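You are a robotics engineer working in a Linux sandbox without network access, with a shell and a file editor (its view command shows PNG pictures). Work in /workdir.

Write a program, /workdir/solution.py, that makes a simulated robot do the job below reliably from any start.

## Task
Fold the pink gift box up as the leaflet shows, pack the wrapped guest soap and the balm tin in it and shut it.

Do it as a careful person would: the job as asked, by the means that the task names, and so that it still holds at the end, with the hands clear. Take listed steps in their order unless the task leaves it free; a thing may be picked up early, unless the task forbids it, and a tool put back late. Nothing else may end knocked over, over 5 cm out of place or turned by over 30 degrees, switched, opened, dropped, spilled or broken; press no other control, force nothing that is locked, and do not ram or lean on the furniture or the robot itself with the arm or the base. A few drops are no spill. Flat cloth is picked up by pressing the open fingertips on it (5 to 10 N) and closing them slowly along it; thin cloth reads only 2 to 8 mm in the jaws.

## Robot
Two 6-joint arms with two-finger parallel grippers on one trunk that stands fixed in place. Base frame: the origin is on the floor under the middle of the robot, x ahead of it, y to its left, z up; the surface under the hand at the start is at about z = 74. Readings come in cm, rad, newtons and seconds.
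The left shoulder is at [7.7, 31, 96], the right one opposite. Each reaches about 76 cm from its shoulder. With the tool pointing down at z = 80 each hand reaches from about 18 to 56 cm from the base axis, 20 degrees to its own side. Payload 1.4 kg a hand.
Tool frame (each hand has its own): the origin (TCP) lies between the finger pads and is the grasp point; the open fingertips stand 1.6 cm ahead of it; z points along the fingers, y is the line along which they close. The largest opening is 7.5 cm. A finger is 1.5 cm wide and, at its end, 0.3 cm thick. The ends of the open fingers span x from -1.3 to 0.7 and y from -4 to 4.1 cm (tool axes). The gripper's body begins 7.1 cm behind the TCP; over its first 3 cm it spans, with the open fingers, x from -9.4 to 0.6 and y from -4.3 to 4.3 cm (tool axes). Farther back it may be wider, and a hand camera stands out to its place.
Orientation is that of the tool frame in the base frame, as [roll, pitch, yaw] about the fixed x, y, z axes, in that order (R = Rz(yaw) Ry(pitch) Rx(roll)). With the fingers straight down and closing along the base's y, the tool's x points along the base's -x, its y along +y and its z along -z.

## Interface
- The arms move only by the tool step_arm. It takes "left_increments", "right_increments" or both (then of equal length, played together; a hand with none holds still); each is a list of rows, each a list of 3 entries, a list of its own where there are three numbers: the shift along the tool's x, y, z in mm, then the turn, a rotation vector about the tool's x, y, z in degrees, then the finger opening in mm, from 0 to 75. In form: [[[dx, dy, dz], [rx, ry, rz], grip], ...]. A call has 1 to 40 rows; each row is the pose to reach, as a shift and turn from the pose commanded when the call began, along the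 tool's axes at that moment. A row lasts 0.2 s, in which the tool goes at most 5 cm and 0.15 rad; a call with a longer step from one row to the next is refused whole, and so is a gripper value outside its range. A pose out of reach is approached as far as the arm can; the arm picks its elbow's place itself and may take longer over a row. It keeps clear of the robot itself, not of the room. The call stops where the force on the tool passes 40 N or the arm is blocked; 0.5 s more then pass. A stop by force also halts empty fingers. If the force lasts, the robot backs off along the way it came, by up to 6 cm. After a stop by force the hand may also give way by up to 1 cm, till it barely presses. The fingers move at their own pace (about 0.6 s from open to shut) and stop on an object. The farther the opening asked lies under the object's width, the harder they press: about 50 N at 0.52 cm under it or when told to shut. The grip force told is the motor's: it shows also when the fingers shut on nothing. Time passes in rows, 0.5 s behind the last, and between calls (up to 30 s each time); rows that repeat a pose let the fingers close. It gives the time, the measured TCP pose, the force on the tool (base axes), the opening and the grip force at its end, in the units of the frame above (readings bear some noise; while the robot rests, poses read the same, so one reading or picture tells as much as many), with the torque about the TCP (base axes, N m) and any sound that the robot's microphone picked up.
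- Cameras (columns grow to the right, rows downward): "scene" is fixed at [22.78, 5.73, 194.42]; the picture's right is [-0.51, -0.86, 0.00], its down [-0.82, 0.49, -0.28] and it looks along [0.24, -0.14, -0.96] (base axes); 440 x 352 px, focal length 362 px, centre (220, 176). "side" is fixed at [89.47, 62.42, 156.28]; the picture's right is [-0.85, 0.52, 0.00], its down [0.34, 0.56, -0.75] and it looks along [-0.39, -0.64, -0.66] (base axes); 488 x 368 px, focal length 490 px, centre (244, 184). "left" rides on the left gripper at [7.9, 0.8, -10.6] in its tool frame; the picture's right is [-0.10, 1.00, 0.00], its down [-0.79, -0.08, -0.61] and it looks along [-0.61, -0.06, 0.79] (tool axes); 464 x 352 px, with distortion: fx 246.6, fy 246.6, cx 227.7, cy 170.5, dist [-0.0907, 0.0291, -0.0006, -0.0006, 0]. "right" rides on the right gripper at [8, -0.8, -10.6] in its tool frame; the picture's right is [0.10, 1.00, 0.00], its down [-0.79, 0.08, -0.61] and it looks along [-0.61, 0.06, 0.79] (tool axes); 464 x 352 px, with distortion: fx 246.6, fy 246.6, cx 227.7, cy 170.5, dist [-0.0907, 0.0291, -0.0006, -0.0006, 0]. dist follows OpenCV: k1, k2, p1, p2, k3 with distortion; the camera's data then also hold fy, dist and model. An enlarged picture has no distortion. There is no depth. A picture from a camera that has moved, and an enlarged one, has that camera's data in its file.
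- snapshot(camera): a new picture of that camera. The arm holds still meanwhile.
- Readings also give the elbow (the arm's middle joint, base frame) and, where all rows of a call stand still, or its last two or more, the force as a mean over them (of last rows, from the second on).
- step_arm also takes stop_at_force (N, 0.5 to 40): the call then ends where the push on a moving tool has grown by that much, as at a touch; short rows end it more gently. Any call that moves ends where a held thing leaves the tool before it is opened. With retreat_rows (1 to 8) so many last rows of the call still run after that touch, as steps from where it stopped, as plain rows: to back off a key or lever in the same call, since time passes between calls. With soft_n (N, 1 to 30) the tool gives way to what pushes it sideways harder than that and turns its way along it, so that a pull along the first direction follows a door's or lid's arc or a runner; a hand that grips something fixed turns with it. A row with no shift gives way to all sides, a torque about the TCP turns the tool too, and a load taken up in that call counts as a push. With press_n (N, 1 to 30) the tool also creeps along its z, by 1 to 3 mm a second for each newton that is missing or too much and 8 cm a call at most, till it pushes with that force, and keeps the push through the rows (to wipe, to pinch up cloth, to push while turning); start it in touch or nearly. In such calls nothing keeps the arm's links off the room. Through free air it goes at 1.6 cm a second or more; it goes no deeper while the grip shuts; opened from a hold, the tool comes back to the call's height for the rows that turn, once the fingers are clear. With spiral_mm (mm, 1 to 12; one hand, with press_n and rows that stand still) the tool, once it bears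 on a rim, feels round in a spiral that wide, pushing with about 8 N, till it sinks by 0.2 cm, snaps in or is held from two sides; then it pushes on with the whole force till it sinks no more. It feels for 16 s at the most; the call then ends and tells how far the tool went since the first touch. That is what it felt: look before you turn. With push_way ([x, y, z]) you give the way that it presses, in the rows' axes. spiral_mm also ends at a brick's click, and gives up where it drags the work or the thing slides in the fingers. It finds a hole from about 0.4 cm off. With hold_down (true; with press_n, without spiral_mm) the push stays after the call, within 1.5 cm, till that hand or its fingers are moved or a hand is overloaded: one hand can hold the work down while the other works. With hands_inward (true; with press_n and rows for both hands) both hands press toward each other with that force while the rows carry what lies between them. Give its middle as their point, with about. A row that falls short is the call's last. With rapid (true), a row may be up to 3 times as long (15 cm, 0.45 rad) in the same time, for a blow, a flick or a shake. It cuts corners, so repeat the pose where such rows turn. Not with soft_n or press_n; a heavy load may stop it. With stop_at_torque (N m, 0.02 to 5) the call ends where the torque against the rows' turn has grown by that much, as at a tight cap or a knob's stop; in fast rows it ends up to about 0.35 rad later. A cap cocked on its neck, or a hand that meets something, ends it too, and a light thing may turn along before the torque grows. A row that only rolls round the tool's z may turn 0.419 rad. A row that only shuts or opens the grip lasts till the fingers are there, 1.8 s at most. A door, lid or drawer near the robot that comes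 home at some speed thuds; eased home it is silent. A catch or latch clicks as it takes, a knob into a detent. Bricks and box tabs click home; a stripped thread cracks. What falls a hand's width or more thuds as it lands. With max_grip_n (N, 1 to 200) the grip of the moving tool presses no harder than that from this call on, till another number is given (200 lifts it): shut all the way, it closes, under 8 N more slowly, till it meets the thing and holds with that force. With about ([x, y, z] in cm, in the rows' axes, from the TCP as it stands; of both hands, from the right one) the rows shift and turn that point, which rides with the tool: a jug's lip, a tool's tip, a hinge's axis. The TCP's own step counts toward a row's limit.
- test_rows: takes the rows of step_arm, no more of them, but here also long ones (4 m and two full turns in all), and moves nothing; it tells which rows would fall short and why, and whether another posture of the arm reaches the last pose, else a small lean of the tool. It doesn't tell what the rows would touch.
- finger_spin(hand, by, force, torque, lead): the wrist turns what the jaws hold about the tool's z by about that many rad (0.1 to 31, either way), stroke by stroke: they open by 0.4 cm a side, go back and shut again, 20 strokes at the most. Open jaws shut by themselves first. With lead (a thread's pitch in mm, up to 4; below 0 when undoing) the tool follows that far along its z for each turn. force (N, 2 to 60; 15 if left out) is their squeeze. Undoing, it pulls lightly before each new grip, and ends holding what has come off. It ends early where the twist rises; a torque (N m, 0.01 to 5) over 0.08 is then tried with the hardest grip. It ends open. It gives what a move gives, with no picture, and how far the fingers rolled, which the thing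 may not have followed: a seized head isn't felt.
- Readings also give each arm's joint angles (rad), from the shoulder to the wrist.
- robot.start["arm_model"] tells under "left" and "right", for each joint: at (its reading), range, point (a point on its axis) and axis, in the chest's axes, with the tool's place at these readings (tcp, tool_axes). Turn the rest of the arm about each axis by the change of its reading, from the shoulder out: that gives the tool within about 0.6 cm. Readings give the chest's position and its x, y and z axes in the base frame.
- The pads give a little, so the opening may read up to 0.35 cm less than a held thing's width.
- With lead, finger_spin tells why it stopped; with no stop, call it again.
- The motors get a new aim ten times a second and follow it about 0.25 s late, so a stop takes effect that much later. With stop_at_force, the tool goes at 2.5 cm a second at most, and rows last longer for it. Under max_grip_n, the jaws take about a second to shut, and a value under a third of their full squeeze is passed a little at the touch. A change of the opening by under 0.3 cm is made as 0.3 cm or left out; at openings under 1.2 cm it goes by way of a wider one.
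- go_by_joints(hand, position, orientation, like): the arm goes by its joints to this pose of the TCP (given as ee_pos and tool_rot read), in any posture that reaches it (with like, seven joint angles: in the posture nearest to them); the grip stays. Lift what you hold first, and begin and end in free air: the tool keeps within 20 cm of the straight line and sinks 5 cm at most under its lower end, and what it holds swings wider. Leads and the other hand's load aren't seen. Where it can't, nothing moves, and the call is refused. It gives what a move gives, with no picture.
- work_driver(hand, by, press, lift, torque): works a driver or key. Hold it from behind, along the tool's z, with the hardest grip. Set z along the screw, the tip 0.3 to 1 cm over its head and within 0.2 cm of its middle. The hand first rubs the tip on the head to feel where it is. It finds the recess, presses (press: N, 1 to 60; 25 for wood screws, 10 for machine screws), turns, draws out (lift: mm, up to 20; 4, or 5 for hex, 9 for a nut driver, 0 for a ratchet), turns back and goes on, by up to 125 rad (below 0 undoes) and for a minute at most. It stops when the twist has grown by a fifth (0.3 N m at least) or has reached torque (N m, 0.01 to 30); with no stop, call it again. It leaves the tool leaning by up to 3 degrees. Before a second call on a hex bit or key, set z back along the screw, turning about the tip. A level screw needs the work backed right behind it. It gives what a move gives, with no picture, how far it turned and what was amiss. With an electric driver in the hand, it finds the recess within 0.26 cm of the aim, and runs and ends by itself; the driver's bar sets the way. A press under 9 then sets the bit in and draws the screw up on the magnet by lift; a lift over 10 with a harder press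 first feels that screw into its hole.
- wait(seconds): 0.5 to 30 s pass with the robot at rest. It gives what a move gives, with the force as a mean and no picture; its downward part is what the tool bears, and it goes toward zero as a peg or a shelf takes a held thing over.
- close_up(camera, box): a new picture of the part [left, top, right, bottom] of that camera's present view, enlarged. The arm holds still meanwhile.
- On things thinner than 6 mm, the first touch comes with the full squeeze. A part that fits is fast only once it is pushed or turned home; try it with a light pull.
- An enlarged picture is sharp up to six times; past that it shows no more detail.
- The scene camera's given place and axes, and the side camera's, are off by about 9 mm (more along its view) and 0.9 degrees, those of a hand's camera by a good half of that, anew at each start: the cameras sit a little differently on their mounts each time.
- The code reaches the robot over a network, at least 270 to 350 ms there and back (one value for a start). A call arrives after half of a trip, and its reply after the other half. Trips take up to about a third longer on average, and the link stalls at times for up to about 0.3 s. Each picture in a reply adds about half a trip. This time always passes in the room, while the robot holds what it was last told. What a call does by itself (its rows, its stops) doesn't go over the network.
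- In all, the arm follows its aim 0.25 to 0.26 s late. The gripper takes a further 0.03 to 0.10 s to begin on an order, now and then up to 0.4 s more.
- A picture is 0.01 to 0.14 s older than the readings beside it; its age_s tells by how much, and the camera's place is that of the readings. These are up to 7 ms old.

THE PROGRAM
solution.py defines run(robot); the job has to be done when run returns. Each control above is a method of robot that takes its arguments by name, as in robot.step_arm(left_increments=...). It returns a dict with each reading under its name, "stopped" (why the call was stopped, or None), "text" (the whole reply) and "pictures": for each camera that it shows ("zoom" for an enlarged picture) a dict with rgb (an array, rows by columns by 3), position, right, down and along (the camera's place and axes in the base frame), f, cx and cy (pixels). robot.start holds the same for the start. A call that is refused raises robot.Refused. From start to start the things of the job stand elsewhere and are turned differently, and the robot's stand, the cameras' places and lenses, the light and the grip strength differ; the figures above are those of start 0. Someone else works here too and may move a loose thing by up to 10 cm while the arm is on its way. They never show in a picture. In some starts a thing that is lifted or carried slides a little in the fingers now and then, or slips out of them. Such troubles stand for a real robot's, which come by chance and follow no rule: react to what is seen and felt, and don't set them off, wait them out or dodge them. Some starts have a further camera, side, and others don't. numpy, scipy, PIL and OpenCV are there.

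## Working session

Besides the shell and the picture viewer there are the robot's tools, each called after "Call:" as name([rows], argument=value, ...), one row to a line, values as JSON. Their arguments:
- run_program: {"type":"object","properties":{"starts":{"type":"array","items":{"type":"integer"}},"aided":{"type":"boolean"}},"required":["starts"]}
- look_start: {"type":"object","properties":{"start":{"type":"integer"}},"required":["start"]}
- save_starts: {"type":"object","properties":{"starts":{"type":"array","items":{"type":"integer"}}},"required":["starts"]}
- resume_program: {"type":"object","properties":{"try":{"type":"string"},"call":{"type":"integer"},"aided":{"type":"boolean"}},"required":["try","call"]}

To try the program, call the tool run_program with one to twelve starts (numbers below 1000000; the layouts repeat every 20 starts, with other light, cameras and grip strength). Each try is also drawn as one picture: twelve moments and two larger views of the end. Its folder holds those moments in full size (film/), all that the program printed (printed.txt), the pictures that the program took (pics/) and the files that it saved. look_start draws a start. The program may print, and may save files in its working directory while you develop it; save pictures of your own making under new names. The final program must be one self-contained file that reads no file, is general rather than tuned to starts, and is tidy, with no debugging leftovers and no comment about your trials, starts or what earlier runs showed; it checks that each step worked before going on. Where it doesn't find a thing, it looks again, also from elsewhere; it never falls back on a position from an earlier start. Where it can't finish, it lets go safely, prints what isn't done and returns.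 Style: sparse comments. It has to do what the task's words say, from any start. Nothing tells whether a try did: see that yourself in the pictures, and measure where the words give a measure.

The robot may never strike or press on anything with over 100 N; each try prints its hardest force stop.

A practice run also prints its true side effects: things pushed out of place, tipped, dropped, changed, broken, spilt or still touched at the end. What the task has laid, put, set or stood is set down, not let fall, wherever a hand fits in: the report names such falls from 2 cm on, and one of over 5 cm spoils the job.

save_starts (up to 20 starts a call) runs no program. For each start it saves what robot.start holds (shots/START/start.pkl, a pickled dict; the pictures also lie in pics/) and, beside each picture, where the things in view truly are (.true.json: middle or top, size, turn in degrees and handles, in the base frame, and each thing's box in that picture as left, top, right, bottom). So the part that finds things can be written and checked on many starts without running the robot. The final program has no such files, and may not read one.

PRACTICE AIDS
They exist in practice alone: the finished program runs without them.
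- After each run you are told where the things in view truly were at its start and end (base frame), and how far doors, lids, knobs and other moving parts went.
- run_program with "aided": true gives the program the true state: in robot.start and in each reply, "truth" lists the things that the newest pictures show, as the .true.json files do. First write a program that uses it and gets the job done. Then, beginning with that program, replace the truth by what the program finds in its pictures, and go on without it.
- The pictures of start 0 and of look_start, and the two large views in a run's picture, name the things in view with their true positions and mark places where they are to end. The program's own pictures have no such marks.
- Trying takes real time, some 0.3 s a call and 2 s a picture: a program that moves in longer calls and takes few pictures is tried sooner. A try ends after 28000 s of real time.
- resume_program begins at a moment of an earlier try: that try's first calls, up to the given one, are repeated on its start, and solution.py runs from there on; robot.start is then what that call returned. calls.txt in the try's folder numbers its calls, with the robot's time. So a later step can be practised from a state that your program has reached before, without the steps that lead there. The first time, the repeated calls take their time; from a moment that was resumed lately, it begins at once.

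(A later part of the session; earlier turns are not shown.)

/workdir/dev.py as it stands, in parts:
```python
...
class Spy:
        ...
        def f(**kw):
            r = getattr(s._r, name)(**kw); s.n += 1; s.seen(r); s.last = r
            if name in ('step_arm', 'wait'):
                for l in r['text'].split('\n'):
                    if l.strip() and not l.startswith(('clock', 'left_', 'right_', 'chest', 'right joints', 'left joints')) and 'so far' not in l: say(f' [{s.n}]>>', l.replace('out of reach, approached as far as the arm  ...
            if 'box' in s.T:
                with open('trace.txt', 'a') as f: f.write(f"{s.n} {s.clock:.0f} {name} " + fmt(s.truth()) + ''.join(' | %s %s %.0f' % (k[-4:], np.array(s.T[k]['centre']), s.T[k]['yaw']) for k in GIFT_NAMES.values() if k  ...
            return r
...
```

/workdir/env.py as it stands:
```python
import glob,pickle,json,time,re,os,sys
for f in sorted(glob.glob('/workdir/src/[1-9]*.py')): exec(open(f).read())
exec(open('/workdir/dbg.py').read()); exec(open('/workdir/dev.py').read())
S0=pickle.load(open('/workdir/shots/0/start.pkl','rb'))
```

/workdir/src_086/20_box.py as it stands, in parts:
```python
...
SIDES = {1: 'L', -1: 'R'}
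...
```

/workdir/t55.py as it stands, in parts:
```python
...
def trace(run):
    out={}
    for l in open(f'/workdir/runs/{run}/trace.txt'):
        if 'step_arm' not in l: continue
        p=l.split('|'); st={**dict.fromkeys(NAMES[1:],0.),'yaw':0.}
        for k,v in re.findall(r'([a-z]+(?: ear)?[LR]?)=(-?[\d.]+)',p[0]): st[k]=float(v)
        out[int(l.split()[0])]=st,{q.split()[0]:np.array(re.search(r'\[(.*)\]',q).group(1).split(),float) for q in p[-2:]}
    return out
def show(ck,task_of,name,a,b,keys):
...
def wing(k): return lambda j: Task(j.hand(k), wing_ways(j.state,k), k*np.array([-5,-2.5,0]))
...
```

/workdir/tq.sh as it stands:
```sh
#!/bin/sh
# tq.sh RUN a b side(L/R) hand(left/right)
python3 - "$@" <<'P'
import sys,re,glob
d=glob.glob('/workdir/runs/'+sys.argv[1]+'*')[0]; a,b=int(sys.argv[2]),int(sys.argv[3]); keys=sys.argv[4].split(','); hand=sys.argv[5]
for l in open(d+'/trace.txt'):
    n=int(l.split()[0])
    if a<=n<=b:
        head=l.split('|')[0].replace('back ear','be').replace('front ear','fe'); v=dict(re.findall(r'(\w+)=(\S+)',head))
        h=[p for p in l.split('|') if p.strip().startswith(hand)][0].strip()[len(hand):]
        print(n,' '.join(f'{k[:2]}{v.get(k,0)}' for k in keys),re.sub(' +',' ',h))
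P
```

```bash
cd /workdir && for r in 086_start5 087_start6 087_start12; do echo $r; python3 - $r <<'P'
import sys,re
rows=[]
for l in open('/workdir/runs/%s/trace.txt'%sys.argv[1]):
    v=dict(re.findall(r'(\w+)=(\S+)',l.split('|')[0].replace('back ear','be').replace('front ear','fe')))
    t=(v.get('lid','0'),v.get('back','0'),v.get('wingL','0'),v.get('wingR','0'))
    if (float(t[2])>1 or float(t[3])>1) and float(t[0])<30 and (not rows or rows[-1][1:]!=t): rows.append((l.split()[0],)+t)
print(' '.join('%s:l%s,b%s,%s,%s'%r for r in rows))
P
done
```

```text
086_start5
492:l-2,b92,5,1 493:l-4,b92,2,1 494:l-5,b92,2,1 743:l-8,b90,4,1 744:l-8,b90,36,1 745:l-8,b90,54,1 746:l-8,b90,67,1 747:l-8,b90,85,1 748:l-14,b90,101,1 749:l-16,b90,116,1 750:l-20,b86,127,1 751:l-22,b85,137,1 752:l-17,b87,126,1 753:l-13,b87,109,1 754:l-12,b87,94,1 755:l-12,b87,76,1 756:l-10,b87,76,1 758:l-9,b89,76,1 759:l-9,b89,72,1 771:l-9,b89,73,1 772:l-8,b89,102,1 773:l-9,b89,118,1 774:l-12,b89,136,1 775:l-13,b89,156,1 776:l-14,b88,172,1 777:l-12,b88,149,1 778:l-9,b88,126,1 779:l-9,b88,113,1 780:l-9,b88,96,1 783:l-9,b89,96,1 784:l-9,b89,91,1 792:l-9,b89,90,1 796:l-9,b89,90,5 797:l-9,b89,90,34 798:l-9,b89,90,57 799:l-9,b89,90,67 800:l-9,b89,90,82 801:l-9,b89,90,98 802:l-21,b89,90,110 803:l-21,b89,90,124 804:l-25,b84,90,133 805:l-20,b84,90,123 806:l-18,b84,90,105 807:l-18,b84,90,90 808:l-18,b84,90,72 811:l-10,b89,90,72 812:l-10,b89,90,70
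087_start6
470:l3,b92,3,1 471:l3,b92,2,1 472:l2,b89,2,1 488:l1,b89,2,1 699:l-1,b90,2,0 700:l-1,b90,33,0 701:l-1,b90,51,0 702:l-1,b90,75,0 703:l0,b90,100,0 704:l-1,b90,119,0 705:l-2,b90,137,0 706:l-4,b90,157,0 707:l-5,b88,172,0 708:l-3,b88,150,0 709:l-2,b88,127,0 710:l-2,b88,112,0 711:l-2,b88,97,0 712:l-2,b88,96,0 714:l-2,b89,96,0 716:l-2,b89,90,0 723:l-1,b89,90,0 727:l-1,b89,90,6 728:l-1,b89,90,29 729:l-1,b89,90,53 730:l-1,b89,90,75 731:l-1,b89,90,100 732:l-1,b89,90,117 733:l-4,b89,90,136 734:l-4,b89,90,156 735:l-6,b88,90,172 736:l-3,b88,90,148 737:l-2,b88,90,126 738:l-2,b88,90,113 739:l-2,b88,90,98 742:l-1,b89,90,98 743:l-1,b89,90,90 754:l-12,b89,90,90 755:l1,b89,90,90 758:l2,b89,90,90 759:l16,b91,90,90
087_start12
516:l-4,b91,4,0 517:l-5,b92,2,0 518:l-6,b92,2,0 790:l-8,b90,3,0 791:l-8,b91,35,0 792:l-2,b91,55,0 793:l-7,b91,73,0 794:l-8,b91,99,0 795:l-10,b91,118,0 796:l-12,b89,136,0 797:l-13,b89,152,0 798:l-13,b88,169,0 799:l-13,b88,145,0 800:l-11,b88,124,0 801:l-10,b88,111,0 802:l-10,b88,95,0 803:l-10,b88,94,0 805:l-10,b89,94,0 806:l-10,b89,88,0 819:l-10,b89,88,5 820:l-10,b89,88,33 821:l-10,b89,88,55 822:l-10,b89,88,77 823:l-6,b89,88,97 824:l-9,b89,88,121 825:l-12,b89,88,136 826:l-14,b89,88,157 827:l-15,b88,88,172 828:l-12,b88,88,148 829:l-10,b88,88,126 830:l-10,b88,88,113 831:l-9,b88,88,96 834:l-9,b89,88,96 835:l-9,b89,88,90 847:l-5,b89,88,90 848:l16,b91,88,90
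```

```bash
cd /workdir && export OMP_NUM_THREADS=1 OPENBLAS_NUM_THREADS=1 && cat > t56.py <<'P'
exec(open('t55.py').read().split("if __name__")[0])
cks=lambda r:[int(f[-8:-4]) for f in sorted(glob.glob(f'runs/{r}/ck_*.pkl'))]
def before(r,n): return r+'/ck_%04d.pkl'%max(c for c in cks(r) if c<n), max(c for c in cks(r) if c<n)
for r,a,b,k in (('086_start5',743,751,1),('086_start5',796,804,-1),('087_start12',790,798,1),('087_start12',819,827,-1)):
    ck,_=before(r,a); print(r,ck); show(ck,wing(k),'wing'+SIDES[k],a-1,b,['lid','wing'+SIDES[k],'back'])
P
python t56.py
```

```text
086_start5 086_start5/ck_0735.pkl
742 li-8 wL0 ba90 tip [17.1 12.  -1.7] z [-0.3 -0.9  0.2] x [0.1 0.1 1. ]
743 li-8 wL4 ba90 tip [17.  12.1 -0.7] z [-0.3 -0.9  0.2] x [0.1 0.2 1. ]
744 li-8 wL36 ba90 tip [16.2 12.8  0.4] z [-0.3 -0.6  0.7] x [0.1 0.7 0.7]
745 li-8 wL54 ba90 tip [16.  13.   0.3] z [-0.3 -0.4  0.9] x [0.1 0.9 0.5]
746 li-8 wL67 ba90 tip [15.6 13.3  0.8] z [-0.3 -0.4  0.8] x [-0.1  0.9  0.4]
747 li-8 wL85 ba90 tip [15.9 12.9  0.8] z [-0.3 -0.4  0.9] x [-0.1  0.9  0.4]
748 li-14 wL101 ba90 tip [15.9 12.8  0.8] z [-0.2 -0.4  0.9] x [-0.1  0.9  0.4]
749 li-16 wL116 ba90 tip [15.8 12.6  0.9] z [-0.1 -0.4  0.9] x [-0.3  0.9  0.3]
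750 li-20 wL127 ba86 tip [15.6 12.8  0.5] z [ 0.  -0.2  1. ] x [-0.4  0.9  0.2]
751 li-22 wL137 ba85 tip [15.6 12.8  0.5] z [ 0. -0.  1.] x [-0.5  0.9  0.1]
086_start5 086_start5/ck_0788.pkl
795 li-9 wR1 ba89 tip [ 17.1 -12.2  -1.8] z [-0.3  0.9 -0.2] x [-0.1  0.2  1. ]
796 li-9 wR5 ba89 tip [ 16.5 -12.   -1.1] z [-0.2  0.9 -0.4] x [-0.1  0.4  0.9]
797 li-9 wR34 ba89 tip [ 16.4 -12.5   0.3] z [-0.3  0.9  0.3] x [-0.1 -0.4  0.9]
798 li-9 wR57 ba89 tip [ 15.9 -12.8  -0. ] z [-0.3  0.7  0.6] x [-0.1 -0.7  0.7]
799 li-9 wR67 ba89 tip [ 15.6 -13.1   1. ] z [-0.3  0.6  0.8] x [-0.1 -0.8  0.6]
800 li-9 wR82 ba89 tip [ 15.9 -12.7   1.1] z [-0.2  0.6  0.8] x [-0.1 -0.8  0.6]
801 li-9 wR98 ba89 tip [ 16.6 -12.2   1. ] z [-0.2  0.6  0.8] x [ 0.  -0.8  0.6]
802 li-21 wR110 ba89 tip [ 15.9 -12.8   1.3] z [-0.   0.4  0.9] x [-0.1 -0.9  0.4]
803 li-21 wR124 ba89 tip [ 15.9 -12.7   1.2] z [-0.   0.2  1. ] x [-0.1 -1.   0.2]
804 li-25 wR133 ba84 tip [ 15.4 -13.3   0.6] z [0.1 0.1 1. ] x [-0.2 -1.   0.1]
087_start12 087_start12/ck_0782.pkl
789 li-8 wL0 ba90 tip [17.1 12.1 -1.6] z [-0.5 -0.8  0.1] x [0.1 0.1 1. ]
790 li-8 wL3 ba90 tip [16.6 12.  -0.7] z [-0.5 -0.8  0.2] x [0.1 0.2 1. ]
791 li-8 wL35 ba91 tip [16.2 12.6  0.3] z [-0.5 -0.6  0.6] x [0.1 0.7 0.8]
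792 li-2 wL55 ba91 tip [16.5 12.5 -0.1] z [-0.5 -0.3  0.8] x [0.2 0.9 0.5]
793 li-7 wL73 ba91 tip [16.  12.9  0.1] z [-0.5 -0.1  0.8] x [0.1 1.  0.2]
794 li-8 wL99 ba91 tip [16.5 12.4 -0.1] z [-0.5 -0.2  0.9] x [-0.1  1.   0.2]
795 li-10 wL118 ba91 tip [17.  12.  -0.2] z [-0.5  0.1  0.9] x [-0.1  1.  -0.2]
796 li-12 wL136 ba89 tip [16.8 12.1 -0.3] z [-0.3 -0.1  0.9] x [-0.3  1.  -0. ]
797 li-13 wL152 ba89 tip [17.3 11.9 -0.4] z [-0.3  0.2  0.9] x [-0.3  0.9 -0.3]
798 li-13 wL169 ba88 tip [17.3 12.  -0.6] z [-0.3  0.4  0.8] x [-0.3  0.8 -0.5]
087_start12 087_start12/ck_0810.pkl
818 li-10 wR0 ba89 tip [ 17.3 -12.1  -1.6] z [-0.5  0.9 -0.1] x [0.1 0.1 1. ]
819 li-10 wR5 ba89 tip [ 16.8 -12.   -1.1] z [-0.4  0.8 -0.4] x [-0.1  0.4  0.9]
820 li-10 wR33 ba89 tip [ 16.2 -12.7   0.7] z [-0.5  0.9  0.2] x [-0.1 -0.3  0.9]
821 li-10 wR55 ba89 tip [ 15.7 -13.    0.3] z [-0.5  0.7  0.5] x [-0.1 -0.6  0.8]
822 li-10 wR77 ba89 tip [ 15.8 -13.2  -0.1] z [-0.5  0.5  0.8] x [-0.1 -0.9  0.5]
823 li-6 wR97 ba89 tip [ 16.8 -12.4  -0.2] z [-0.5  0.2  0.9] x [-0.1 -1.   0.1]
824 li-9 wR121 ba89 tip [ 17.2 -12.1  -0.3] z [-0.4  0.3  0.9] x [-0.3 -1.   0.2]
825 li-12 wR136 ba89 tip [ 17.3 -12.   -0.1] z [-0.4  0.   0.9] x [-0.3 -0.9 -0.1]
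826 li-14 wR157 ba89 tip [ 17.5 -11.9  -0.2] z [-0.3 -0.3  0.9] x [-0.3 -0.8 -0.4]
827 li-15 wR172 ba88 tip [ 17.2 -11.8  -0.5] z [-0.3 -0.5  0.8] x [-0.4 -0.7 -0.6]
```

```bash
cd /workdir && ./lg.py '087:12' 'lower_lid|crease_tuck|tuck_in|press_lid|err9|DONE' 400 | tail -12; ./tq.sh 087_start12 897 933 x,y,yaw,lid,tuck,topL,outerL left | awk 'NR%1==0' | cut -c1-110; tail -5 runs/087_start12/printed.txt
```

```text
== 087_start12
lower_lid lid r1.0/1.0 ~86/4>48/2 lag0.6  => back=91 lid=47 tuck=2 [n864]
crease_tuck tuck r1.2/1.2 ~68/88>49/52 lag0.8 err897 wR+15  => back=89 lid=49 tuck=52 tL=92 iL=88 [n897]
tuck_in tuck r0.7/1.9 ~64/117>92/88 lag2.1 err926 wL+16 wR+16 err933 wL+16  => back=91 lid=90 tuck=90 tL=79 iL=100 x=36.1 y=-0.3 yaw=36.2 [n933]
 => 
897 x35.7 y-7.2 ya-1.0 li49 tu52 to92 ou90  w0.00 g0 [0]
898 x35.7 y-7.2 ya-1.1 li49 tu52 to92 ou90  w0.00 g44 [39.2 4.9 89. ]
899 x35.7 y-7.2 ya-1.1 li49 tu52 to92 ou90  w0.00 g44 [38.2 2.2 85. ]
900 x35.7 y-7.2 ya-1.1 li49 tu52 to92 ou90  w0.00 g0 [0]
901 x35.7 y-7.2 ya-1.1 li49 tu52 to94 ou90  w0.00 g43 [38.4 2.1 81.9]
902 x35.7 y-7.2 ya-1.1 li49 tu52 to94 ou90  w0.00 g0 [0]
903 x35.7 y-7.2 ya-1.1 li49 tu52 to94 ou90  w0.00 g44 [38.4 2.1 81.9]
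904 x35.7 y-7.2 ya-1.1 li49 tu52 to94 ou90  w0.00 g44 [38.4 2. 81.9]
905 x35.7 y-7.2 ya-1.1 li49 tu52 to94 ou90  w0.00 g44 [38.4 2. 81.9]
906 x35.7 y-7.2 ya-1.1 li49 tu52 to94 ou90  w0.00 g43 [38.4 2. 81.9]
907 x35.7 y-7.2 ya-1.1 li55 tu63 to94 ou90  w0.00 g44 [38.4 2. 81.9]
908 x35.7 y-7.2 ya-1.1 li56 tu83 to94 ou90  w0.00 g44 [38.4 2. 81.9]
909 x35.7 y-7.2 ya-1.0 li55 tu102 to94 ou90  w0.00 g44 [38.4 2. 81.9]
910 x35.7 y-7.2 ya-1.1 li53 tu119 to94 ou90  w0.00 g44 [38.4 2. 82. ]
911 x35.7 y-7.2 ya-1.1 li56 tu122 to94 ou90  w0.00 g44 [38.4 2. 82. ]
912 x35.8 y-7.2 ya-1.0 li64 tu117 to94 ou90  w0.00 g44 [38.4 2. 82. ]
913 x35.8 y-7.2 ya-1.0 li71 tu107 to94 ou90  w0.00 g43 [38.5 2.1 81.9]
914 x35.8 y-7.2 ya-0.9 li73 tu101 to94 ou90  w0.00 g44 [38.5 2. 81.9]
915 x35.7 y-7.2 ya-1.0 li92 tu88 to94 ou90  w0.00 g44 [38.4 2. 81.9]
916 x35.7 y-7.2 ya-1.1 li92 tu88 to94 ou90  w0.00 g44 [38.5 2. 81.9]
917 x35.8 y-7.2 ya-1.0 li92 tu88 to94 ou90  w0.00 g44 [38.5 2. 81.9]
918 x35.8 y-7.2 ya-0.9 li92 tu88 to94 ou90  w0.00 g43 [38.5 2. 81.9]
919 x35.8 y-7.2 ya-0.9 li92 tu88 to94 ou90  w0.00 g43 [38.5 2. 81.9]
920 x36.1 y-6.9 ya-1.5 li92 tu88 to93 ou90  w0.00 g44 [37.9 2.2 83.9]
921 x36.1 y-6.9 ya-1.5 li92 tu88 to93 ou90  w0.00 g0 [0]
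922 x36.0 y0 ya36.4 li90 tu90 to79 ou90  w7.45 g0 [31.8 9.1 89.6]
923 x36.0 y0 ya36.4 li90 tu90 to79 ou90  w7.45 g0 [31.8 9.1 89.6]
924 x36.0 y0 ya36.4 li90 tu90 to79 ou90  w0.00 g0 [0]
925 x36.0 y0 ya36.4 li90 tu90 to79 ou90  w0.00 g0 [0]
926 x36.0 y0 ya36.4 li90 tu90 to79 ou90  w0.00 g0 [0]
927 x36.0 y0 ya36.4 li90 tu90 to79 ou90  w0.00 g0 [0]
928 x36.0 y0 ya36.4 li90 tu90 to79 ou90  w7.45 g0 [31.8 9.1 89.6]
929 x36.0 y0 ya36.4 li90 tu90 to79 ou90  w7.45 g0 [31.8 9.1 89.6]
930 x36.0 y0 ya36.4 li90 tu90 to79 ou90  w7.45 g0 [33.2 13.3 92.5]
931 x36.0 y0 ya36.4 li90 tu90 to79 ou90  w0.00 g0 [0]
932 x36.0 y0 ya36.4 li90 tu90 to79 ou90  w0.00 g0 [0]
933 x36.0 y0 ya36.4 li90 tu90 to79 ou90  w0.00 g0 [0]
DONE None t=2064 n=935 cpu=292 {('fold_ear', 'front earL'): 2, ('fold_ear', 'back earL'): 2}
```

```bash
cd /workdir && cat lastp.py; ls runs/087_start12/pics | tail -22; cat runs/087_start12/calls.txt | sed -n '919,923p' | cut -c1-200
```

```text
#!/usr/bin/env python
# lastp.py RUN_start [n=3] [skip=0] [height]
import cv2,glob,sys,os,numpy as np
a=sys.argv; n=int(a[2]) if len(a)>2 else 3; k=int(a[3]) if len(a)>3 else 0; H=int(a[4]) if len(a)>4 else 400
fs=sorted(glob.glob(f'/workdir/runs/{a[1]}/pics/*.png'),key=lambda f:int(os.path.basename(f).split('_')[0]))
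fs=fs[len(fs)-n-k:len(fs)-k]; print([os.path.basename(f) for f in fs])
ims=[cv2.imread(f) for f in fs]
cv2.imwrite('/workdir/v/a.png',np.hstack([cv2.resize(i,(int(i.shape[1]*H/i.shape[0]),H),interpolation=cv2.INTER_CUBIC) for i in ims]))
958_left.json
958_left.png
961_zoom.json
961_zoom.png
963_zoom.json
963_zoom.png
983_zoom.json
983_zoom.png
986_zoom.json
986_zoom.png
987_left.json
987_left.png
988_right.json
988_right.png
989_zoom.json
989_zoom.png
993_zoom.json
993_zoom.png
994_right.json
994_right.png
995_left.json
995_left.png
919 2033.8 s step_arm
920 2037.1 s step_arm
921 2037.4 s close_up
922 2042.2 s step_arm
923 2045.9 s step_arm
```

```bash
cd /workdir && python - <<'P'
import cv2,numpy as np
ims=[cv2.imread('runs/087_start12/pics/%s.png'%n) for n in ('963_zoom','983_zoom','986_zoom')]
H=420
cv2.imwrite('v/a.png',np.hstack([cv2.resize(i,(int(i.shape[1]*H/i.shape[0]),H),interpolation=cv2.INTER_CUBIC) for i in ims]))
P
```

```text
(no output)
```

View /workdir/v/a.png

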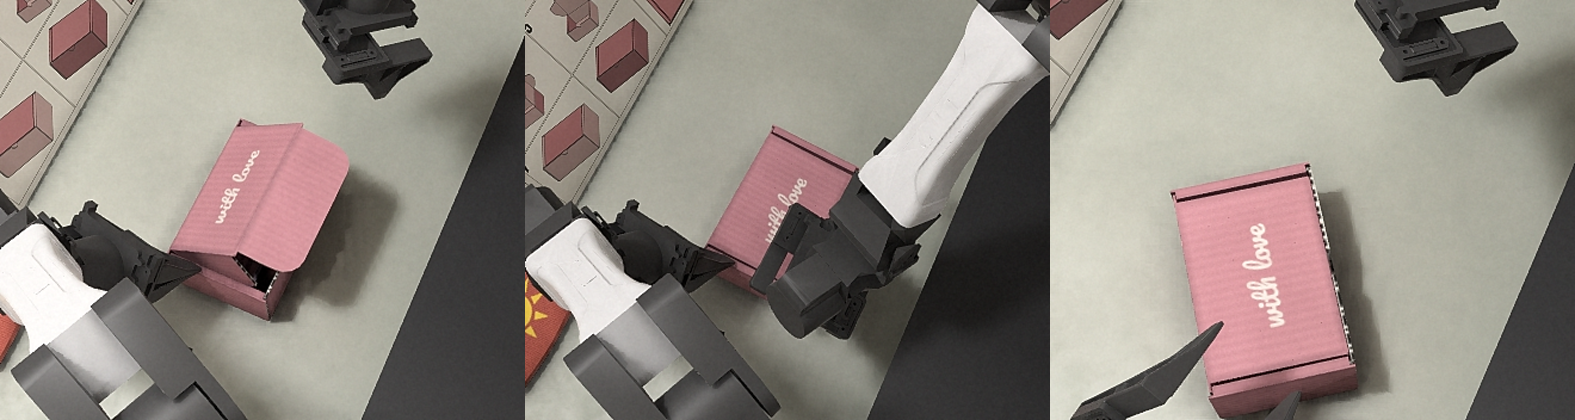

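```bash
cd /workdir && ./lg.py '087:13' 'wing|lower_lid|crease_tuck|tuck_in|press_lid|back off|pack' 330 | tail -22;  ./tq.sh 087_start13 1084 1112 x,y,yaw,lid,tuck,wingL,wingR,topL right | grep -v "w0.00 g0 \[0\]" | cut -c1-110
```

```text
== 087_start13
pack tin spot [0 -0.1] carry [36 -12 0]  => x=36.1 y=-12.5 [n924]
spot [-0.2 0.1] !! back off  => wL=-1 x=35.1 y=-14.3 [n945]
pack tin spot [-0.1 -0.2] spot [-0.1 -0.2]  => [n974]
spot [-0.1 -0]  => [n985]
pack soap spot [0 -0.3] spot [0 -0.1]  => [n1015]
spot [-0.3 -0.2] spot [-0.1 -0.2]  => [n1027]
fold_wing wingL r1.2/1.1 ~168>93 lag1.3  => wL=87 [n1055]
fold_wing wingR r0.7/0.6 ~172>96 lag0.7  => lid=-5 wR=91 [n1084]
lower_lid lid r1.0/0.7 ~-1/31>-2/23 lag2.0  => lid=-2 tuck=23 [n1109]
lower_lid lid r0.8/0.9 ~-3/64>-4/31 lag1.4  => tuck=31 y=-14.8 yaw=-2.4 [n1134]
lower_lid lid carry [40 -14 0]  => x=39.4 y=-14.0 yaw=-0.1 [n1151]
r0.6/0.4 ~-9/41>-8/30 lag1.3  => lid=-5 tL=86 iL=94 y=-13.6 yaw=-7.9 [n1176]
lower_lid lid carry [40 -14 0]  => x=39.9 y=-14.0 yaw=-0.1 [n1193]
r0.4/0.4 ~4/140>-1/56 lag2.7  => lid=-1 tuck=56 [n1220]
lower_lid lid carry [42 -20 0] MOVED [1.6 0 -0.1] err [1.5 -0.2 -0] !! back off  => [n1237]
lower_lid lid => 
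1085 x36.1 y-13.9 ya0.9 li-5 tu0 wi87 wi91 to81  w7.49 g0 [ 26. -28. 104.8]
1086 x36.1 y-13.9 ya0.9 li-5 tu0 wi87 wi91 to81  w7.49 g0 [ 26. -28. 104.8]
1088 x36.1 y-13.9 ya0.9 li-5 tu0 wi87 wi91 to81  w7.49 g0 [ 26. -28. 104.8]
1090 x36.1 y-13.9 ya0 li-5 tu0 wi87 wi91 to81  w0.00 g44 [ 46.3 -20.3 99.4]
1091 x36.1 y-13.9 ya0 li-5 tu0 wi87 wi91 to81  w0.00 g44 [ 45.4 -10.8 98. ]
1092 x36.1 y-13.9 ya0 li-5 tu0 wi87 wi91 to81  w0.00 g44 [ 45.4 -10.7 98.1]
1093 x36.1 y-13.9 ya0 li-3 tu0 wi87 wi91 to81  w0.00 g44 [ 43.9 -10.8 98.5]
1094 x36.0 y-14.0 ya0 li-1 tu31 wi87 wi91 to81  w0.00 g45 [ 39.5 -10.8 98.5]
1095 x36.0 y-14.0 ya0 li-2 tu23 wi87 wi91 to81  w0.00 g44 [ 32.8 -11.2 96. ]
1096 x36.0 y-14.0 ya0 li-2 tu23 wi87 wi91 to81  w0.00 g45 [ 29.6 -11. 93.6]
1097 x36.0 y-14.0 ya0 li-2 tu23 wi87 wi91 to81  w0.00 g45 [ 27.6 -11. 90.6]
1098 x36.0 y-14.0 ya0 li-2 tu23 wi87 wi91 to81  w0.00 g45 [ 26.3 -10.7 87.1]
1099 x36.0 y-14.0 ya0 li-2 tu23 wi87 wi91 to81  w0.00 g44 [ 25.8 -10.7 84. ]
1100 x36.0 y-14.0 ya0 li-2 tu23 wi87 wi91 to81  w0.00 g45 [ 26.9 -10.7 88.4]
1101 x36.0 y-14.0 ya0 li-2 tu23 wi87 wi91 to81  w0.00 g44 [ 29.5 -10.6 93.1]
1102 x36.0 y-14.1 ya0 li-2 tu23 wi87 wi91 to81  w0.00 g44 [ 30.9 -10.6 94.6]
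1103 x36.0 y-14.1 ya0 li-2 tu23 wi87 wi91 to81  w0.00 g44 [ 30.9 -10.7 94.6]
1105 x36.0 y-14.1 ya0 li-2 tu23 wi87 wi91 to81  w7.49 g0 [ 29.1 -28.8 102. ]
1106 x36.0 y-14.1 ya0 li-2 tu23 wi87 wi91 to81  w7.49 g0 [ 29.1 -28.8 102. ]
1110 x36.0 y-14.1 ya0 li-2 tu23 wi87 wi91 to81  w7.49 g0 [ 29.1 -28.9 102. ]
1111 x36.0 y-14.1 ya0 li-2 tu23 wi87 wi91 to81  w7.49 g0 [ 29.1 -28.9 102. ]
```

```bash
cd /workdir && sed -n '1084p;1109p' runs/087_start13/calls.txt; grep -c . runs/087_start13/calls.txt; grep "^1084 \|^1109 " runs/087_start13/trace.txt | cut -c1-330; ls runs/087_start13/pics | grep png | sort -n | awk -F_ '$1>1140 && $1<1200' | tr '\n' ' '; ./lg.py '087:13' 'side|err' 250 | tail -14
```

```text
1084 2535.0 s snapshot
1109 2608.2 s snapshot
1237
1084 2534 snapshot x=36.1 y=-13.9 yaw=0.9 front=89 front earL=90 outerL=90 topL=81 back=89 front earR=90 back earL=90 outerR=90 innerL=98 back earR=90 topR=89 lid=-5 innerR=90 wingR=91 wingL=87 | soap [ 36.2 -10.9  75.3] 1 |  tin [ 36.  -17.9  75.2] -23 | left w0.00 g0 [0] | right w0.00 g0 [0]
1109 2607 snapshot x=36.0 y=-14.1 front=90 front earL=90 outerL=90 topL=81 back=89 front earR=90 back earL=90 outerR=90 innerL=98 back earR=90 topR=89 lid=-2 innerR=90 wingR=91 wingL=87 tuck=23 | soap [ 36.1 -11.   75.3] 0 |  tin [ 35.9 -18.1  75.2] -24 | left w0.00 g0 [0] | right w0.00 g0 [0]
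1142_zoom.png 1146_zoom.png 1147_right.png 1148_left.png 1151_zoom.png 1153_zoom.png 1168_zoom.png 1172_zoom.png 1173_right.png 1174_left.png 1177_zoom.png 1179_zoom.png 1193_zoom.png 1197_zoom.png 1198_right.png 1199_left.png r0.7/0.6 ~91>45 lag0.8  => oL=45 tL=3 [n595]
roll_side innerL carry [42 -18 12]  => back=71 x=41.9 y=-18.2 yaw=11.7 [n610]
r0.7/0.3 ~44/3/1>44/3/1 lag0.8 ~90/80/88>90/80/88 lag1.7  => back=88 lid=-5 oL=51 tL=54 iL=62 [n656]
roll_side innerL r0.7/0.8 ~51/54/62>51/54/62 lag0.9 ~89/74/98>89/74/98 lag1.4  => front=89 oL=90 tL=70 iL=109 [n698]
lock_side topL  => front=85 [n716]
pinch_side innerL  => [n738]
lock_side topL  => [n757]
pinch_side innerL  => tL=75 iL=104 [n778]
lock_side topL [784]>> heard: click, click  => front=88 back=88 tL=81 iL=98 [n797]
raise_side outerR carry [38 -21 0]  => x=39.1 y=-20.8 yaw=0.6 [n814]
r0.6/0.5 ~90>45 lag0.8  => oR=44 tR=5 [n856]
roll_side innerR r1.0/0.8 ~89/80/90>89/80/90 lag1.0 [877]>> heard: click, click  => feR=90 oR=90 tR=81 iR=98 [n887]
lock_side topR  => tR=90 iR=90 [n905]
lower_lid lid carry [42 -20 0] MOVED [1.6 0 -0.1] err [1.5 -0.2 -0] !! back off  => [n1237]
```

```bash
cd /workdir && python - <<'P'
import cv2,numpy as np
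ims=[cv2.imread('runs/087_start13/pics/%s.png'%n) for n in ('1146_zoom','1147_right','1148_left')]
H=520
cv2.imwrite('v/a.png',np.hstack([cv2.resize(i,(int(i.shape[1]*H/i.shape[0]),H),interpolation=cv2.INTER_CUBIC) for i in ims]))
P
```

```text
(no output)
```

View /workdir/v/a.png

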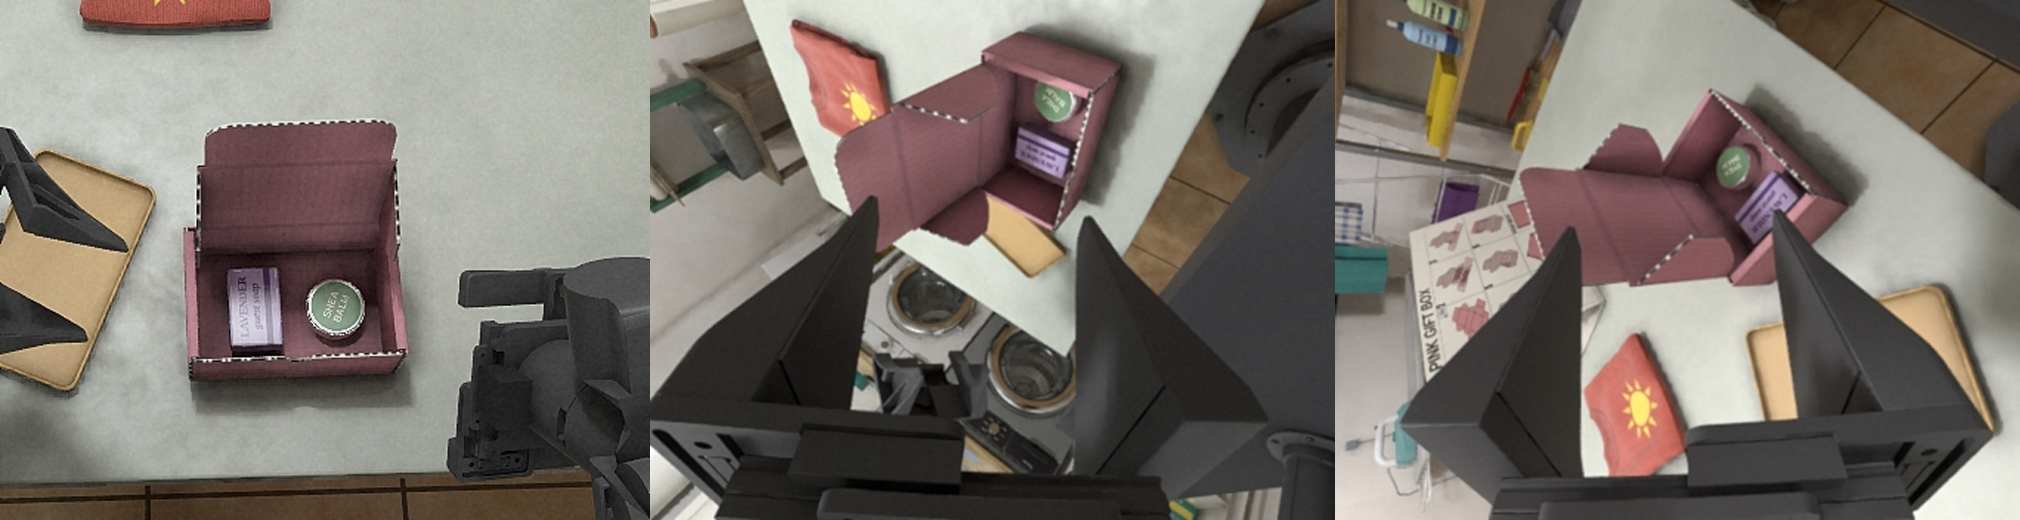

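```bash
cd /workdir && python - <<'P'
import cv2,numpy as np
ims=[cv2.imread('runs/087_start13/pics/%s.png'%n) for n in ('1153_zoom','1179_zoom','1222_zoom') if cv2.imread('runs/087_start13/pics/%s.png'%n) is not None]
import glob
print([f.split('/')[-1] for f in sorted(glob.glob('runs/087_start13/pics/12[0-9][0-9]_zoom.png'))])
ims=[i[i.shape[0]//6:-i.shape[0]//6, :i.shape[1]*3//4] for i in ims]
H=520
cv2.imwrite('v/a.png',np.hstack([cv2.resize(i,(int(i.shape[1]*H/i.shape[0]),H),interpolation=cv2.INTER_CUBIC) for i in ims]))
P
./tq.sh 087_start13 1085 1098 x,y,lid,tuck left | grep -v "g0 \[0\]" | cut -c1-90;  ./tq.sh 087_start12 835 850 x,y,lid,tuck left | grep -v "g0 \[0\]" | cut -c1-90 | tail -4; grep -h gauge runs/087_start1[23]/log.txt
```

```text
['1204_zoom.png', '1209_zoom.png', '1214_zoom.png', '1220_zoom.png', '1222_zoom.png', '1236_zoom.png', '1240_zoom.png', '1248_zoom.png', '1253_zoom.png', '1257_zoom.png', '1262_zoom.png', '1264_zoom.png', '1279_zoom.png', '1285_zoom.png', '1292_zoom.png', '1297_zoom.png']
1085 x36.1 y-13.9 li-5 tu0  w0.00 g44 [33.2 -1.4 94.6]
1086 x36.1 y-13.9 li-5 tu0  w0.00 g44 [34.2 -4.6 85.3]
1088 x36.1 y-13.9 li-5 tu0  w0.00 g44 [34.1 -4.6 82.3]
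1090 x36.1 y-13.9 li-5 tu0  w0.00 g44 [34.1 -4.6 82.3]
1091 x36.1 y-13.9 li-5 tu0  w0.00 g45 [34.1 -4.6 82.3]
1092 x36.1 y-13.9 li-5 tu0  w0.00 g44 [34.1 -4.6 82.3]
1093 x36.1 y-13.9 li-3 tu0  w0.00 g44 [34.1 -4.6 82.3]
1094 x36.0 y-14.0 li-1 tu31  w0.00 g44 [34.1 -4.6 82.4]
1095 x36.0 y-14.0 li-2 tu23  w0.00 g44 [34.1 -4.6 82.3]
1096 x36.0 y-14.0 li-2 tu23  w0.00 g45 [34.1 -4.6 82.3]
1097 x36.0 y-14.0 li-2 tu23  w0.00 g45 [34.1 -4.6 82.3]
1098 x36.0 y-14.0 li-2 tu23  w0.00 g45 [34.1 -4.6 82.3]
847 x35.6 y-7.0 li-5 tu0  w0.00 g46 [36. 2. 82.3]
848 x35.6 y-7.0 li16 tu3  w0.00 g45 [36. 2. 82.3]
849 x35.6 y-7.0 li30 tu4  w0.00 g46 [36. 2. 82.3]
850 x35.6 y-7.0 li43 tu4  w0.00 g46 [36. 1.9 82.3]
cal x=24.1 y=-5.1 yaw=-31.4 gauge [ 0.12  0.29  0.    0.    0.   -0.  ] n 41
cal x=32.5 y=-29.1 yaw=25.6 gauge [-0.54  0.41  0.    0.    0.   -0.02] n 47
```

View /workdir/v/a.png

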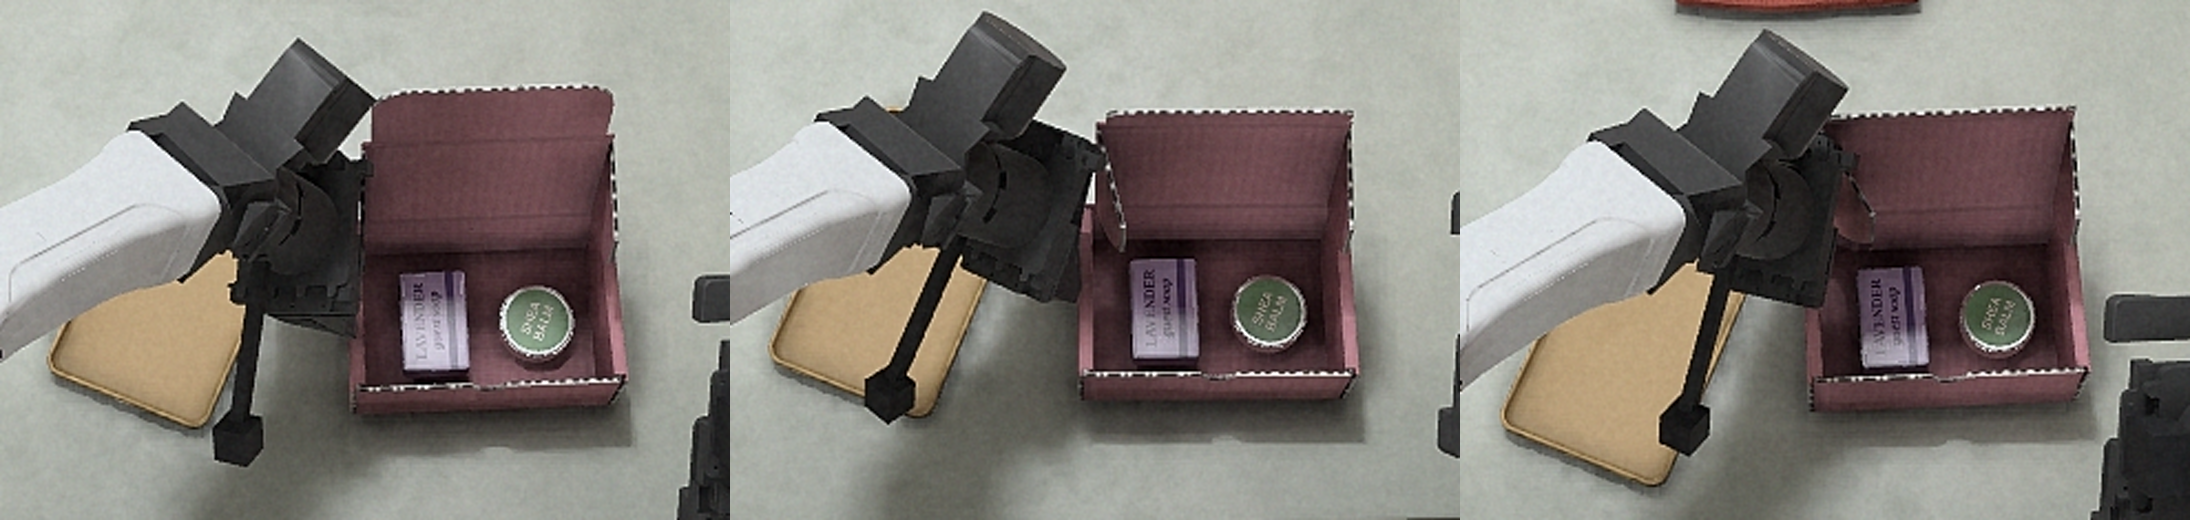

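```bash
cd /workdir && for f in runs/08[5-7]_start*/log.txt; do grep -A2 "# fold_ear" $f | tr '\n' ' ' | sed 's/# /\n/g' | grep fold_ear | sed "s|^|$(echo $f | cut -d/ -f2 | sed 's/_start/:/') |; s/room \[[^]]*\] \[[^]]*\]//; s/fold_ear //; s/\[n\([0-9]*\) t[0-9]*\]/n\1/g; s/  */ /g" | cut -c1-170; done > /tmp/ears.txt; wc -l /tmp/ears.txt; awk '{m=0; for(i=4;i<=NF;i++) if ($i ~ /^[0-9]+$/ && $i+0>m) m=$i+0; if (m<150) print; else s=s" "m} END{print s}' /tmp/ears.txt
```

```text
39 /tmp/ears.txt
086:17 front earL carry [ 38. -21. 0.] err313 front-8 => back=75 x=37.8 y=-20.7 yaw=-0.6 n313 -- 
087:12 back earL carry [ 36. -21. 0.] => front=86 x=37.0 n308 -15 24 37 54 70 89 102 96 83 74 68 52 52 52 lag1.7 -- 
087:13 front earL carry [ 38. -27. 0.] err341 front-8 => x=38.6 y=-26.8 yaw=-0.7 n341 -- 
 172 172 172 161 172 170 172 164 172 172 172 165 169 172 172 172 172 172 168 172 161 172 172 172 162 172 172 170 164 172 172 170 166 172 166 171
```

```bash
cd /workdir && ./lg.py '087:1[23]' 'fold_ear|back off' 260 full | cut -c1-260 | head -24; ./lg.py '086:17' 'fold_ear|back off' 260 full | head -8
```

```text
== 087_start12
fold_ear front earL carry [38 -21 0]  => back=80 x=38.4 y=-20.8 yaw=-0.5 [n263]
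room [2.8 1.3 2 1.2] [2.5 1.4 1.7 1.6] -3 27 52 84 107 129 142 165 147 123 106 86 lag0.9  => front=74 feL=86 [n290]
fold_ear back earL carry [36 -21 0]  => front=86 x=37.0 [n308]
room [0.8 2.1 1.6 0.4] [2 2.7 1.6 0.8] -15 24 37 54 70 89 102 96 83 74 68 52 52 52 lag1.7  => front=73 back=69 feL=67 beL=52 beR=-14 x=37.8 y=-22.9 yaw=-8.5 [n339]
fold_ear front earL room [2.9 1.8 2 1.5] [3.4 2.6 1.6 1.6] 68 77 106 132 149 169 154 128 110 92 lag0.9  => back=71 feL=92 beL=51 [n364]
fold_ear back earL room [1.8 3.5 2 0.9] [2.6 4.1 1.4 1.7] 56 81 100 120 146 167 172 158 134 117 96 lag0.7  => back=72 beL=93 beR=-18 [n391]
fold_ear front earR room [2.7 1.2 1.3 0.4] [0.6 2.9 1.3 0.7] -4 16 37 73 111 133 154 172 147 125 109 90 lag0.7  => front=70 feR=90 [n418]
fold_ear back earR room [0.6 2.1 2 0.1] [0.6 2 1.2 1] -4 28 39 61 79 104 119 134 152 172 147 126 113 97 lag0.6  => back=66 beR=90 [n448]
== 087_start13
fold_ear front earL carry [38 -27 0] err341 front-8  => x=38.6 y=-26.8 yaw=-0.7 [n341]
room [2.8 1.1 1.2 0.9] [2.4 3.2 1.5 1.4] -1 16 28 28 26 13 13 12 12 12 12 16 lag2.5  => feL=12 x=40.2 y=-28.2 yaw=-13.4 [n367]
fold_ear front earL room [1.6 2.6 1.3 0.7] [2.6 3.5 1.9 1.6] 14 32 53 76 98 120 142 172 145 122 104 90 lag1.0  => front=73 feL=90 [n396]
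fold_ear back earL carry [38 -27 0]  => front=85 x=39.0 y=-27.1 yaw=-0.1 [n414]
room [1.5 2.9 0.7 0.3] [1.9 3.3 1.9 1] -7 24 35 54 77 98 111 131 156 172 147 119 107 90 lag1.5  => back=73 beL=90 [n444]
fold_ear front earR carry [34 -24 12]  => x=35.0 y=-24.3 yaw=12.8 [n460]
room [1.8 1.9 1.5 1] [0.8 2.4 1.9 1.1] -1 24 50 78 105 127 146 168 141 119 102 88 lag0.7  => front=72 feR=88 [n488]
fold_ear back earR carry [32 -24 0]  => front=85 x=33.0 y=-23.9 yaw=-0.4 [n505]
room [0.7 2.4 2 0.3] [0.7 2 1.1 0.9] -7 19 30 57 77 99 120 137 152 172 146 127 113 94 lag0.7  => back=64 beR=90 [n537]
spot [-0.2 0.1] !! back off  => wL=-1 x=35.1 y=-14.3 [n945]
lower_lid lid carry [42 -20 0] MOVED [1.6 0 -0.1] err [1.5 -0.2 -0] !! back off  => [n1237]
== 086_start17
crease_wall front room [1.4 3.8 1.5 1.3] [1.3 0.7 1.6 0.6] [248]>> right hand OOR: row 10 (row 10: meets the robot's body; short by 0.7 cm and 0.017 rad) !! back off [249]>> right hand OOR: row 2 (row 2: meets the robot's body; short by 1.0 cm and 0.0 rad) [ => x=36.5 [n262]
fold_ear front earL carry [38 -21 0] err313 front-8  => back=75 x=37.8 y=-20.7 yaw=-0.6 [n313]
room [1 0.8 1.4 0.7] [2 2.6 1.7 1.3] 0 32 53 73 107 122 142 168 147 124 108 88 lag0.9  => front=70 feL=87 [n343]
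fold_ear back earL room [1 2.5 0.9 0.1] [1.9 3.1 1.6 1.3] -5 24 44 58 76 95 115 132 160 172 149 122 108 91 lag1.4  => back=67 beL=91 beR=-13 [n373]
fold_ear front earR room [2 0.9 2 0.6] [0.9 2.2 1.4 1.1] -6 1 20 34 66 106 127 150 172 145 121 106 90 lag0.8  => front=68 feR=90 [n403]
fold_ear back earR carry [40 -15 -12]  => front=86 back=70 x=40.3 y=-15.5 yaw=-12.2 [n419]
room [0.9 2.5 1.2 0.1] [1.2 2.6 1.8 0.9] -2 18 39 54 75 94 116 135 160 172 150 126 112 93 lag0.9  => back=63 beR=91 [n449]
```

```bash
cd /workdir && cat runs/087_start13/printed.txt | cut -c1-250 | head; grep -n "def outside" -B22 -A16 src/30_vision.py | sed -n 1,70p; ./tq.sh 087_start13 924 945 x,y left | grep -v "g0 \[0\]" | cut -c1-70; grep "^93[0-9] " runs/087_start13/trace.txt | sed 's/.*| \( tin[^|]*\).*/\1/' | uniq
```

```text
solution.py:463: RuntimeWarning: invalid value encountered in cast
  col, row = np.moveaxis(np.int32(self.grid.pixels(points) + 0.5), -1, 0)
Trying again, as the tin was not held
Trying again, as the box has moved
FAILED lower lid (lid) did not work lower_lid lid t=3014 n=1237 cpu=603 {('fold_ear', 'front earL'): 2, ('roll_side', 'innerL'): 2, ('lock_side', 'topL'): 3, ('pinch_side', 'innerL'): 2, ('pack', 'tin'): 2, ('lower_lid', 'lid'): 6}
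234-        ring &= seen
235-        self.white = np.median(colour[ring & (colour[..., 0] >= np.median(colour[ring, 0]))], 0)
236-        light, red, blue = np.moveaxis(colour - self.white, -1, 0)
237-        rough = cv2.morphologyEx(light, cv2.MORPH_GRADIENT, disc(1))
238-        bare = seen & (light > -1) & (abs(red) < 0.06 - 0.06 * light) & (abs(blue) < 0.08 - 0.2 * light) & (rough < 0.15)
239-        bare = cv2.morphologyEx(np.uint8(bare), cv2.MORPH_OPEN, disc(3)) > 0
240-        bare = np.any([blob for blob in blobs(bare, 100) if (blob & ring).any() and np.median(light[blob]) > -0.5], 0)
241-        top = filled_hull(bare | (norm(grid.points - box_axes(blank)[:3, 3], axis=-1) < 11))
242-        things = cv2.morphologyEx(np.uint8(seen & ~bare) & cv2.erode(top, disc(3)), cv2.MORPH_OPEN, disc(3))
243-        wood = cv2.morphologyEx(np.uint8((red > 0.1) & (blue < -0.15 + 0.1 * light)) & things, cv2.MORPH_OPEN, disc(1))
244-        cloth = cv2.morphologyEx(np.uint8(red > 0.45) & things, cv2.MORPH_OPEN, disc(3))
245-        low, tall = np.zeros_like(top), np.zeros_like(top)
246-        trays = blobs(cv2.morphologyEx(wood & (1 - cv2.dilate(cloth, disc(4))), cv2.MORPH_CLOSE, disc(3)), 150)
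247-        self.trays = [grid.points[filled_hull(blob) > 0].mean(0) for blob in trays]
248-        for blob in trays + blobs(cloth, 500):
249-            low |= filled_hull(blob)
250-        for blob in blobs(cv2.morphologyEx(things & (1 - cv2.dilate(low, disc(4))), cv2.MORPH_OPEN, disc(3)), 120):
251-            if grid.points[blob][:, 0].mean() > blank['x'] + 20:
252-                tall |= cv2.dilate(filled_hull(blob), disc(1))
253-        self.maps = [grid.cell * (cv2.distanceTransform(1 - mask, cv2.DIST_L2, 5) - cv2.distanceTransform(mask, cv2.DIST_L2, 5))
254-                     for mask in (top, low, tall)]
255-
256:    def outside(self, which, points):
257-        """How far points lie outside the table top (0), the low things (1) or the tall ones (2)."""
258-        col, row = np.moveaxis(np.int32(self.grid.pixels(points) + 0.5), -1, 0)
259-        field = self.maps[which]
260-        return field[row.clip(0, field.shape[0] - 1), col.clip(0, field.shape[1] - 1)]
261-
262-    def covers(self, view):
263-        """The pixels of a view that look at the things on the table."""
264-        px = cuboid(range(2, view.h, 4), range(2, view.w, 4), (0,))[:, 1::-1]
265-        points = view.on_plane(px, TABLE + 1)
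266-        near = np.minimum(self.outside(1, points), self.outside(2, points)) < 1.5
267-        return cv2.resize(np.uint8(near).reshape(-1, len(range(2, view.w, 4))), (view.w, view.h)) > 0
268-
269-    def gap(self, points, slack=0.0):
270-        """The room between points and the things on the table; the low ones count as smaller by the slack."""
271-        height, beside = points[..., 2] - TABLE, self.outside(1, points) + slack
272-        low = np.where(height < 2.4, beside, np.hypot(np.maximum(beside, 0), height - 2.4))
925 x36.9 y-12.2  w7.49 g0 [32.6 5. 99.5]
926 x36.9 y-12.2  w7.49 g0 [32.6 5. 99.5]
927 x36.9 y-12.2  w7.16 g0 [42.7 11. 87.6]
928 x36.9 y-12.2  w7.16 g0 [45.9 5.4 82.8]
931 x36.9 y-12.2  w7.16 g0 [45.6 5.6 80.5]
932 x37.0 y-12.3  w7.20 g0 [46.2 5. 78.9]
933 x35.9 y-14.0  w0.00 g0 [46.6 5. 77.9]
934 x35.9 y-14.0  w0.00 g0 [46.6 5. 77.9]
935 x35.9 y-14.0  w0.00 g0 [46.6 5. 77.9]
936 x35.9 y-14.0  w0.00 g0 [46.6 4.9 78. ]
937 x35.9 y-14.0  w0.00 g0 [43.1 10.9 84.3]
938 x35.9 y-14.0  w0.00 g0 [43.1 10.9 84.3]
939 x35.9 y-14.0  w0.00 g0 [43.1 10.9 84.3]
941 x35.9 y-14.0  w0.00 g0 [43.1 10.9 84.3]
942 x35.9 y-14.0  w7.49 g0 [31.7 3.2 99.5]
 tin [45.5  4.5 75.3] -23 
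 tin [45.4  4.5 75.3] -23 
```

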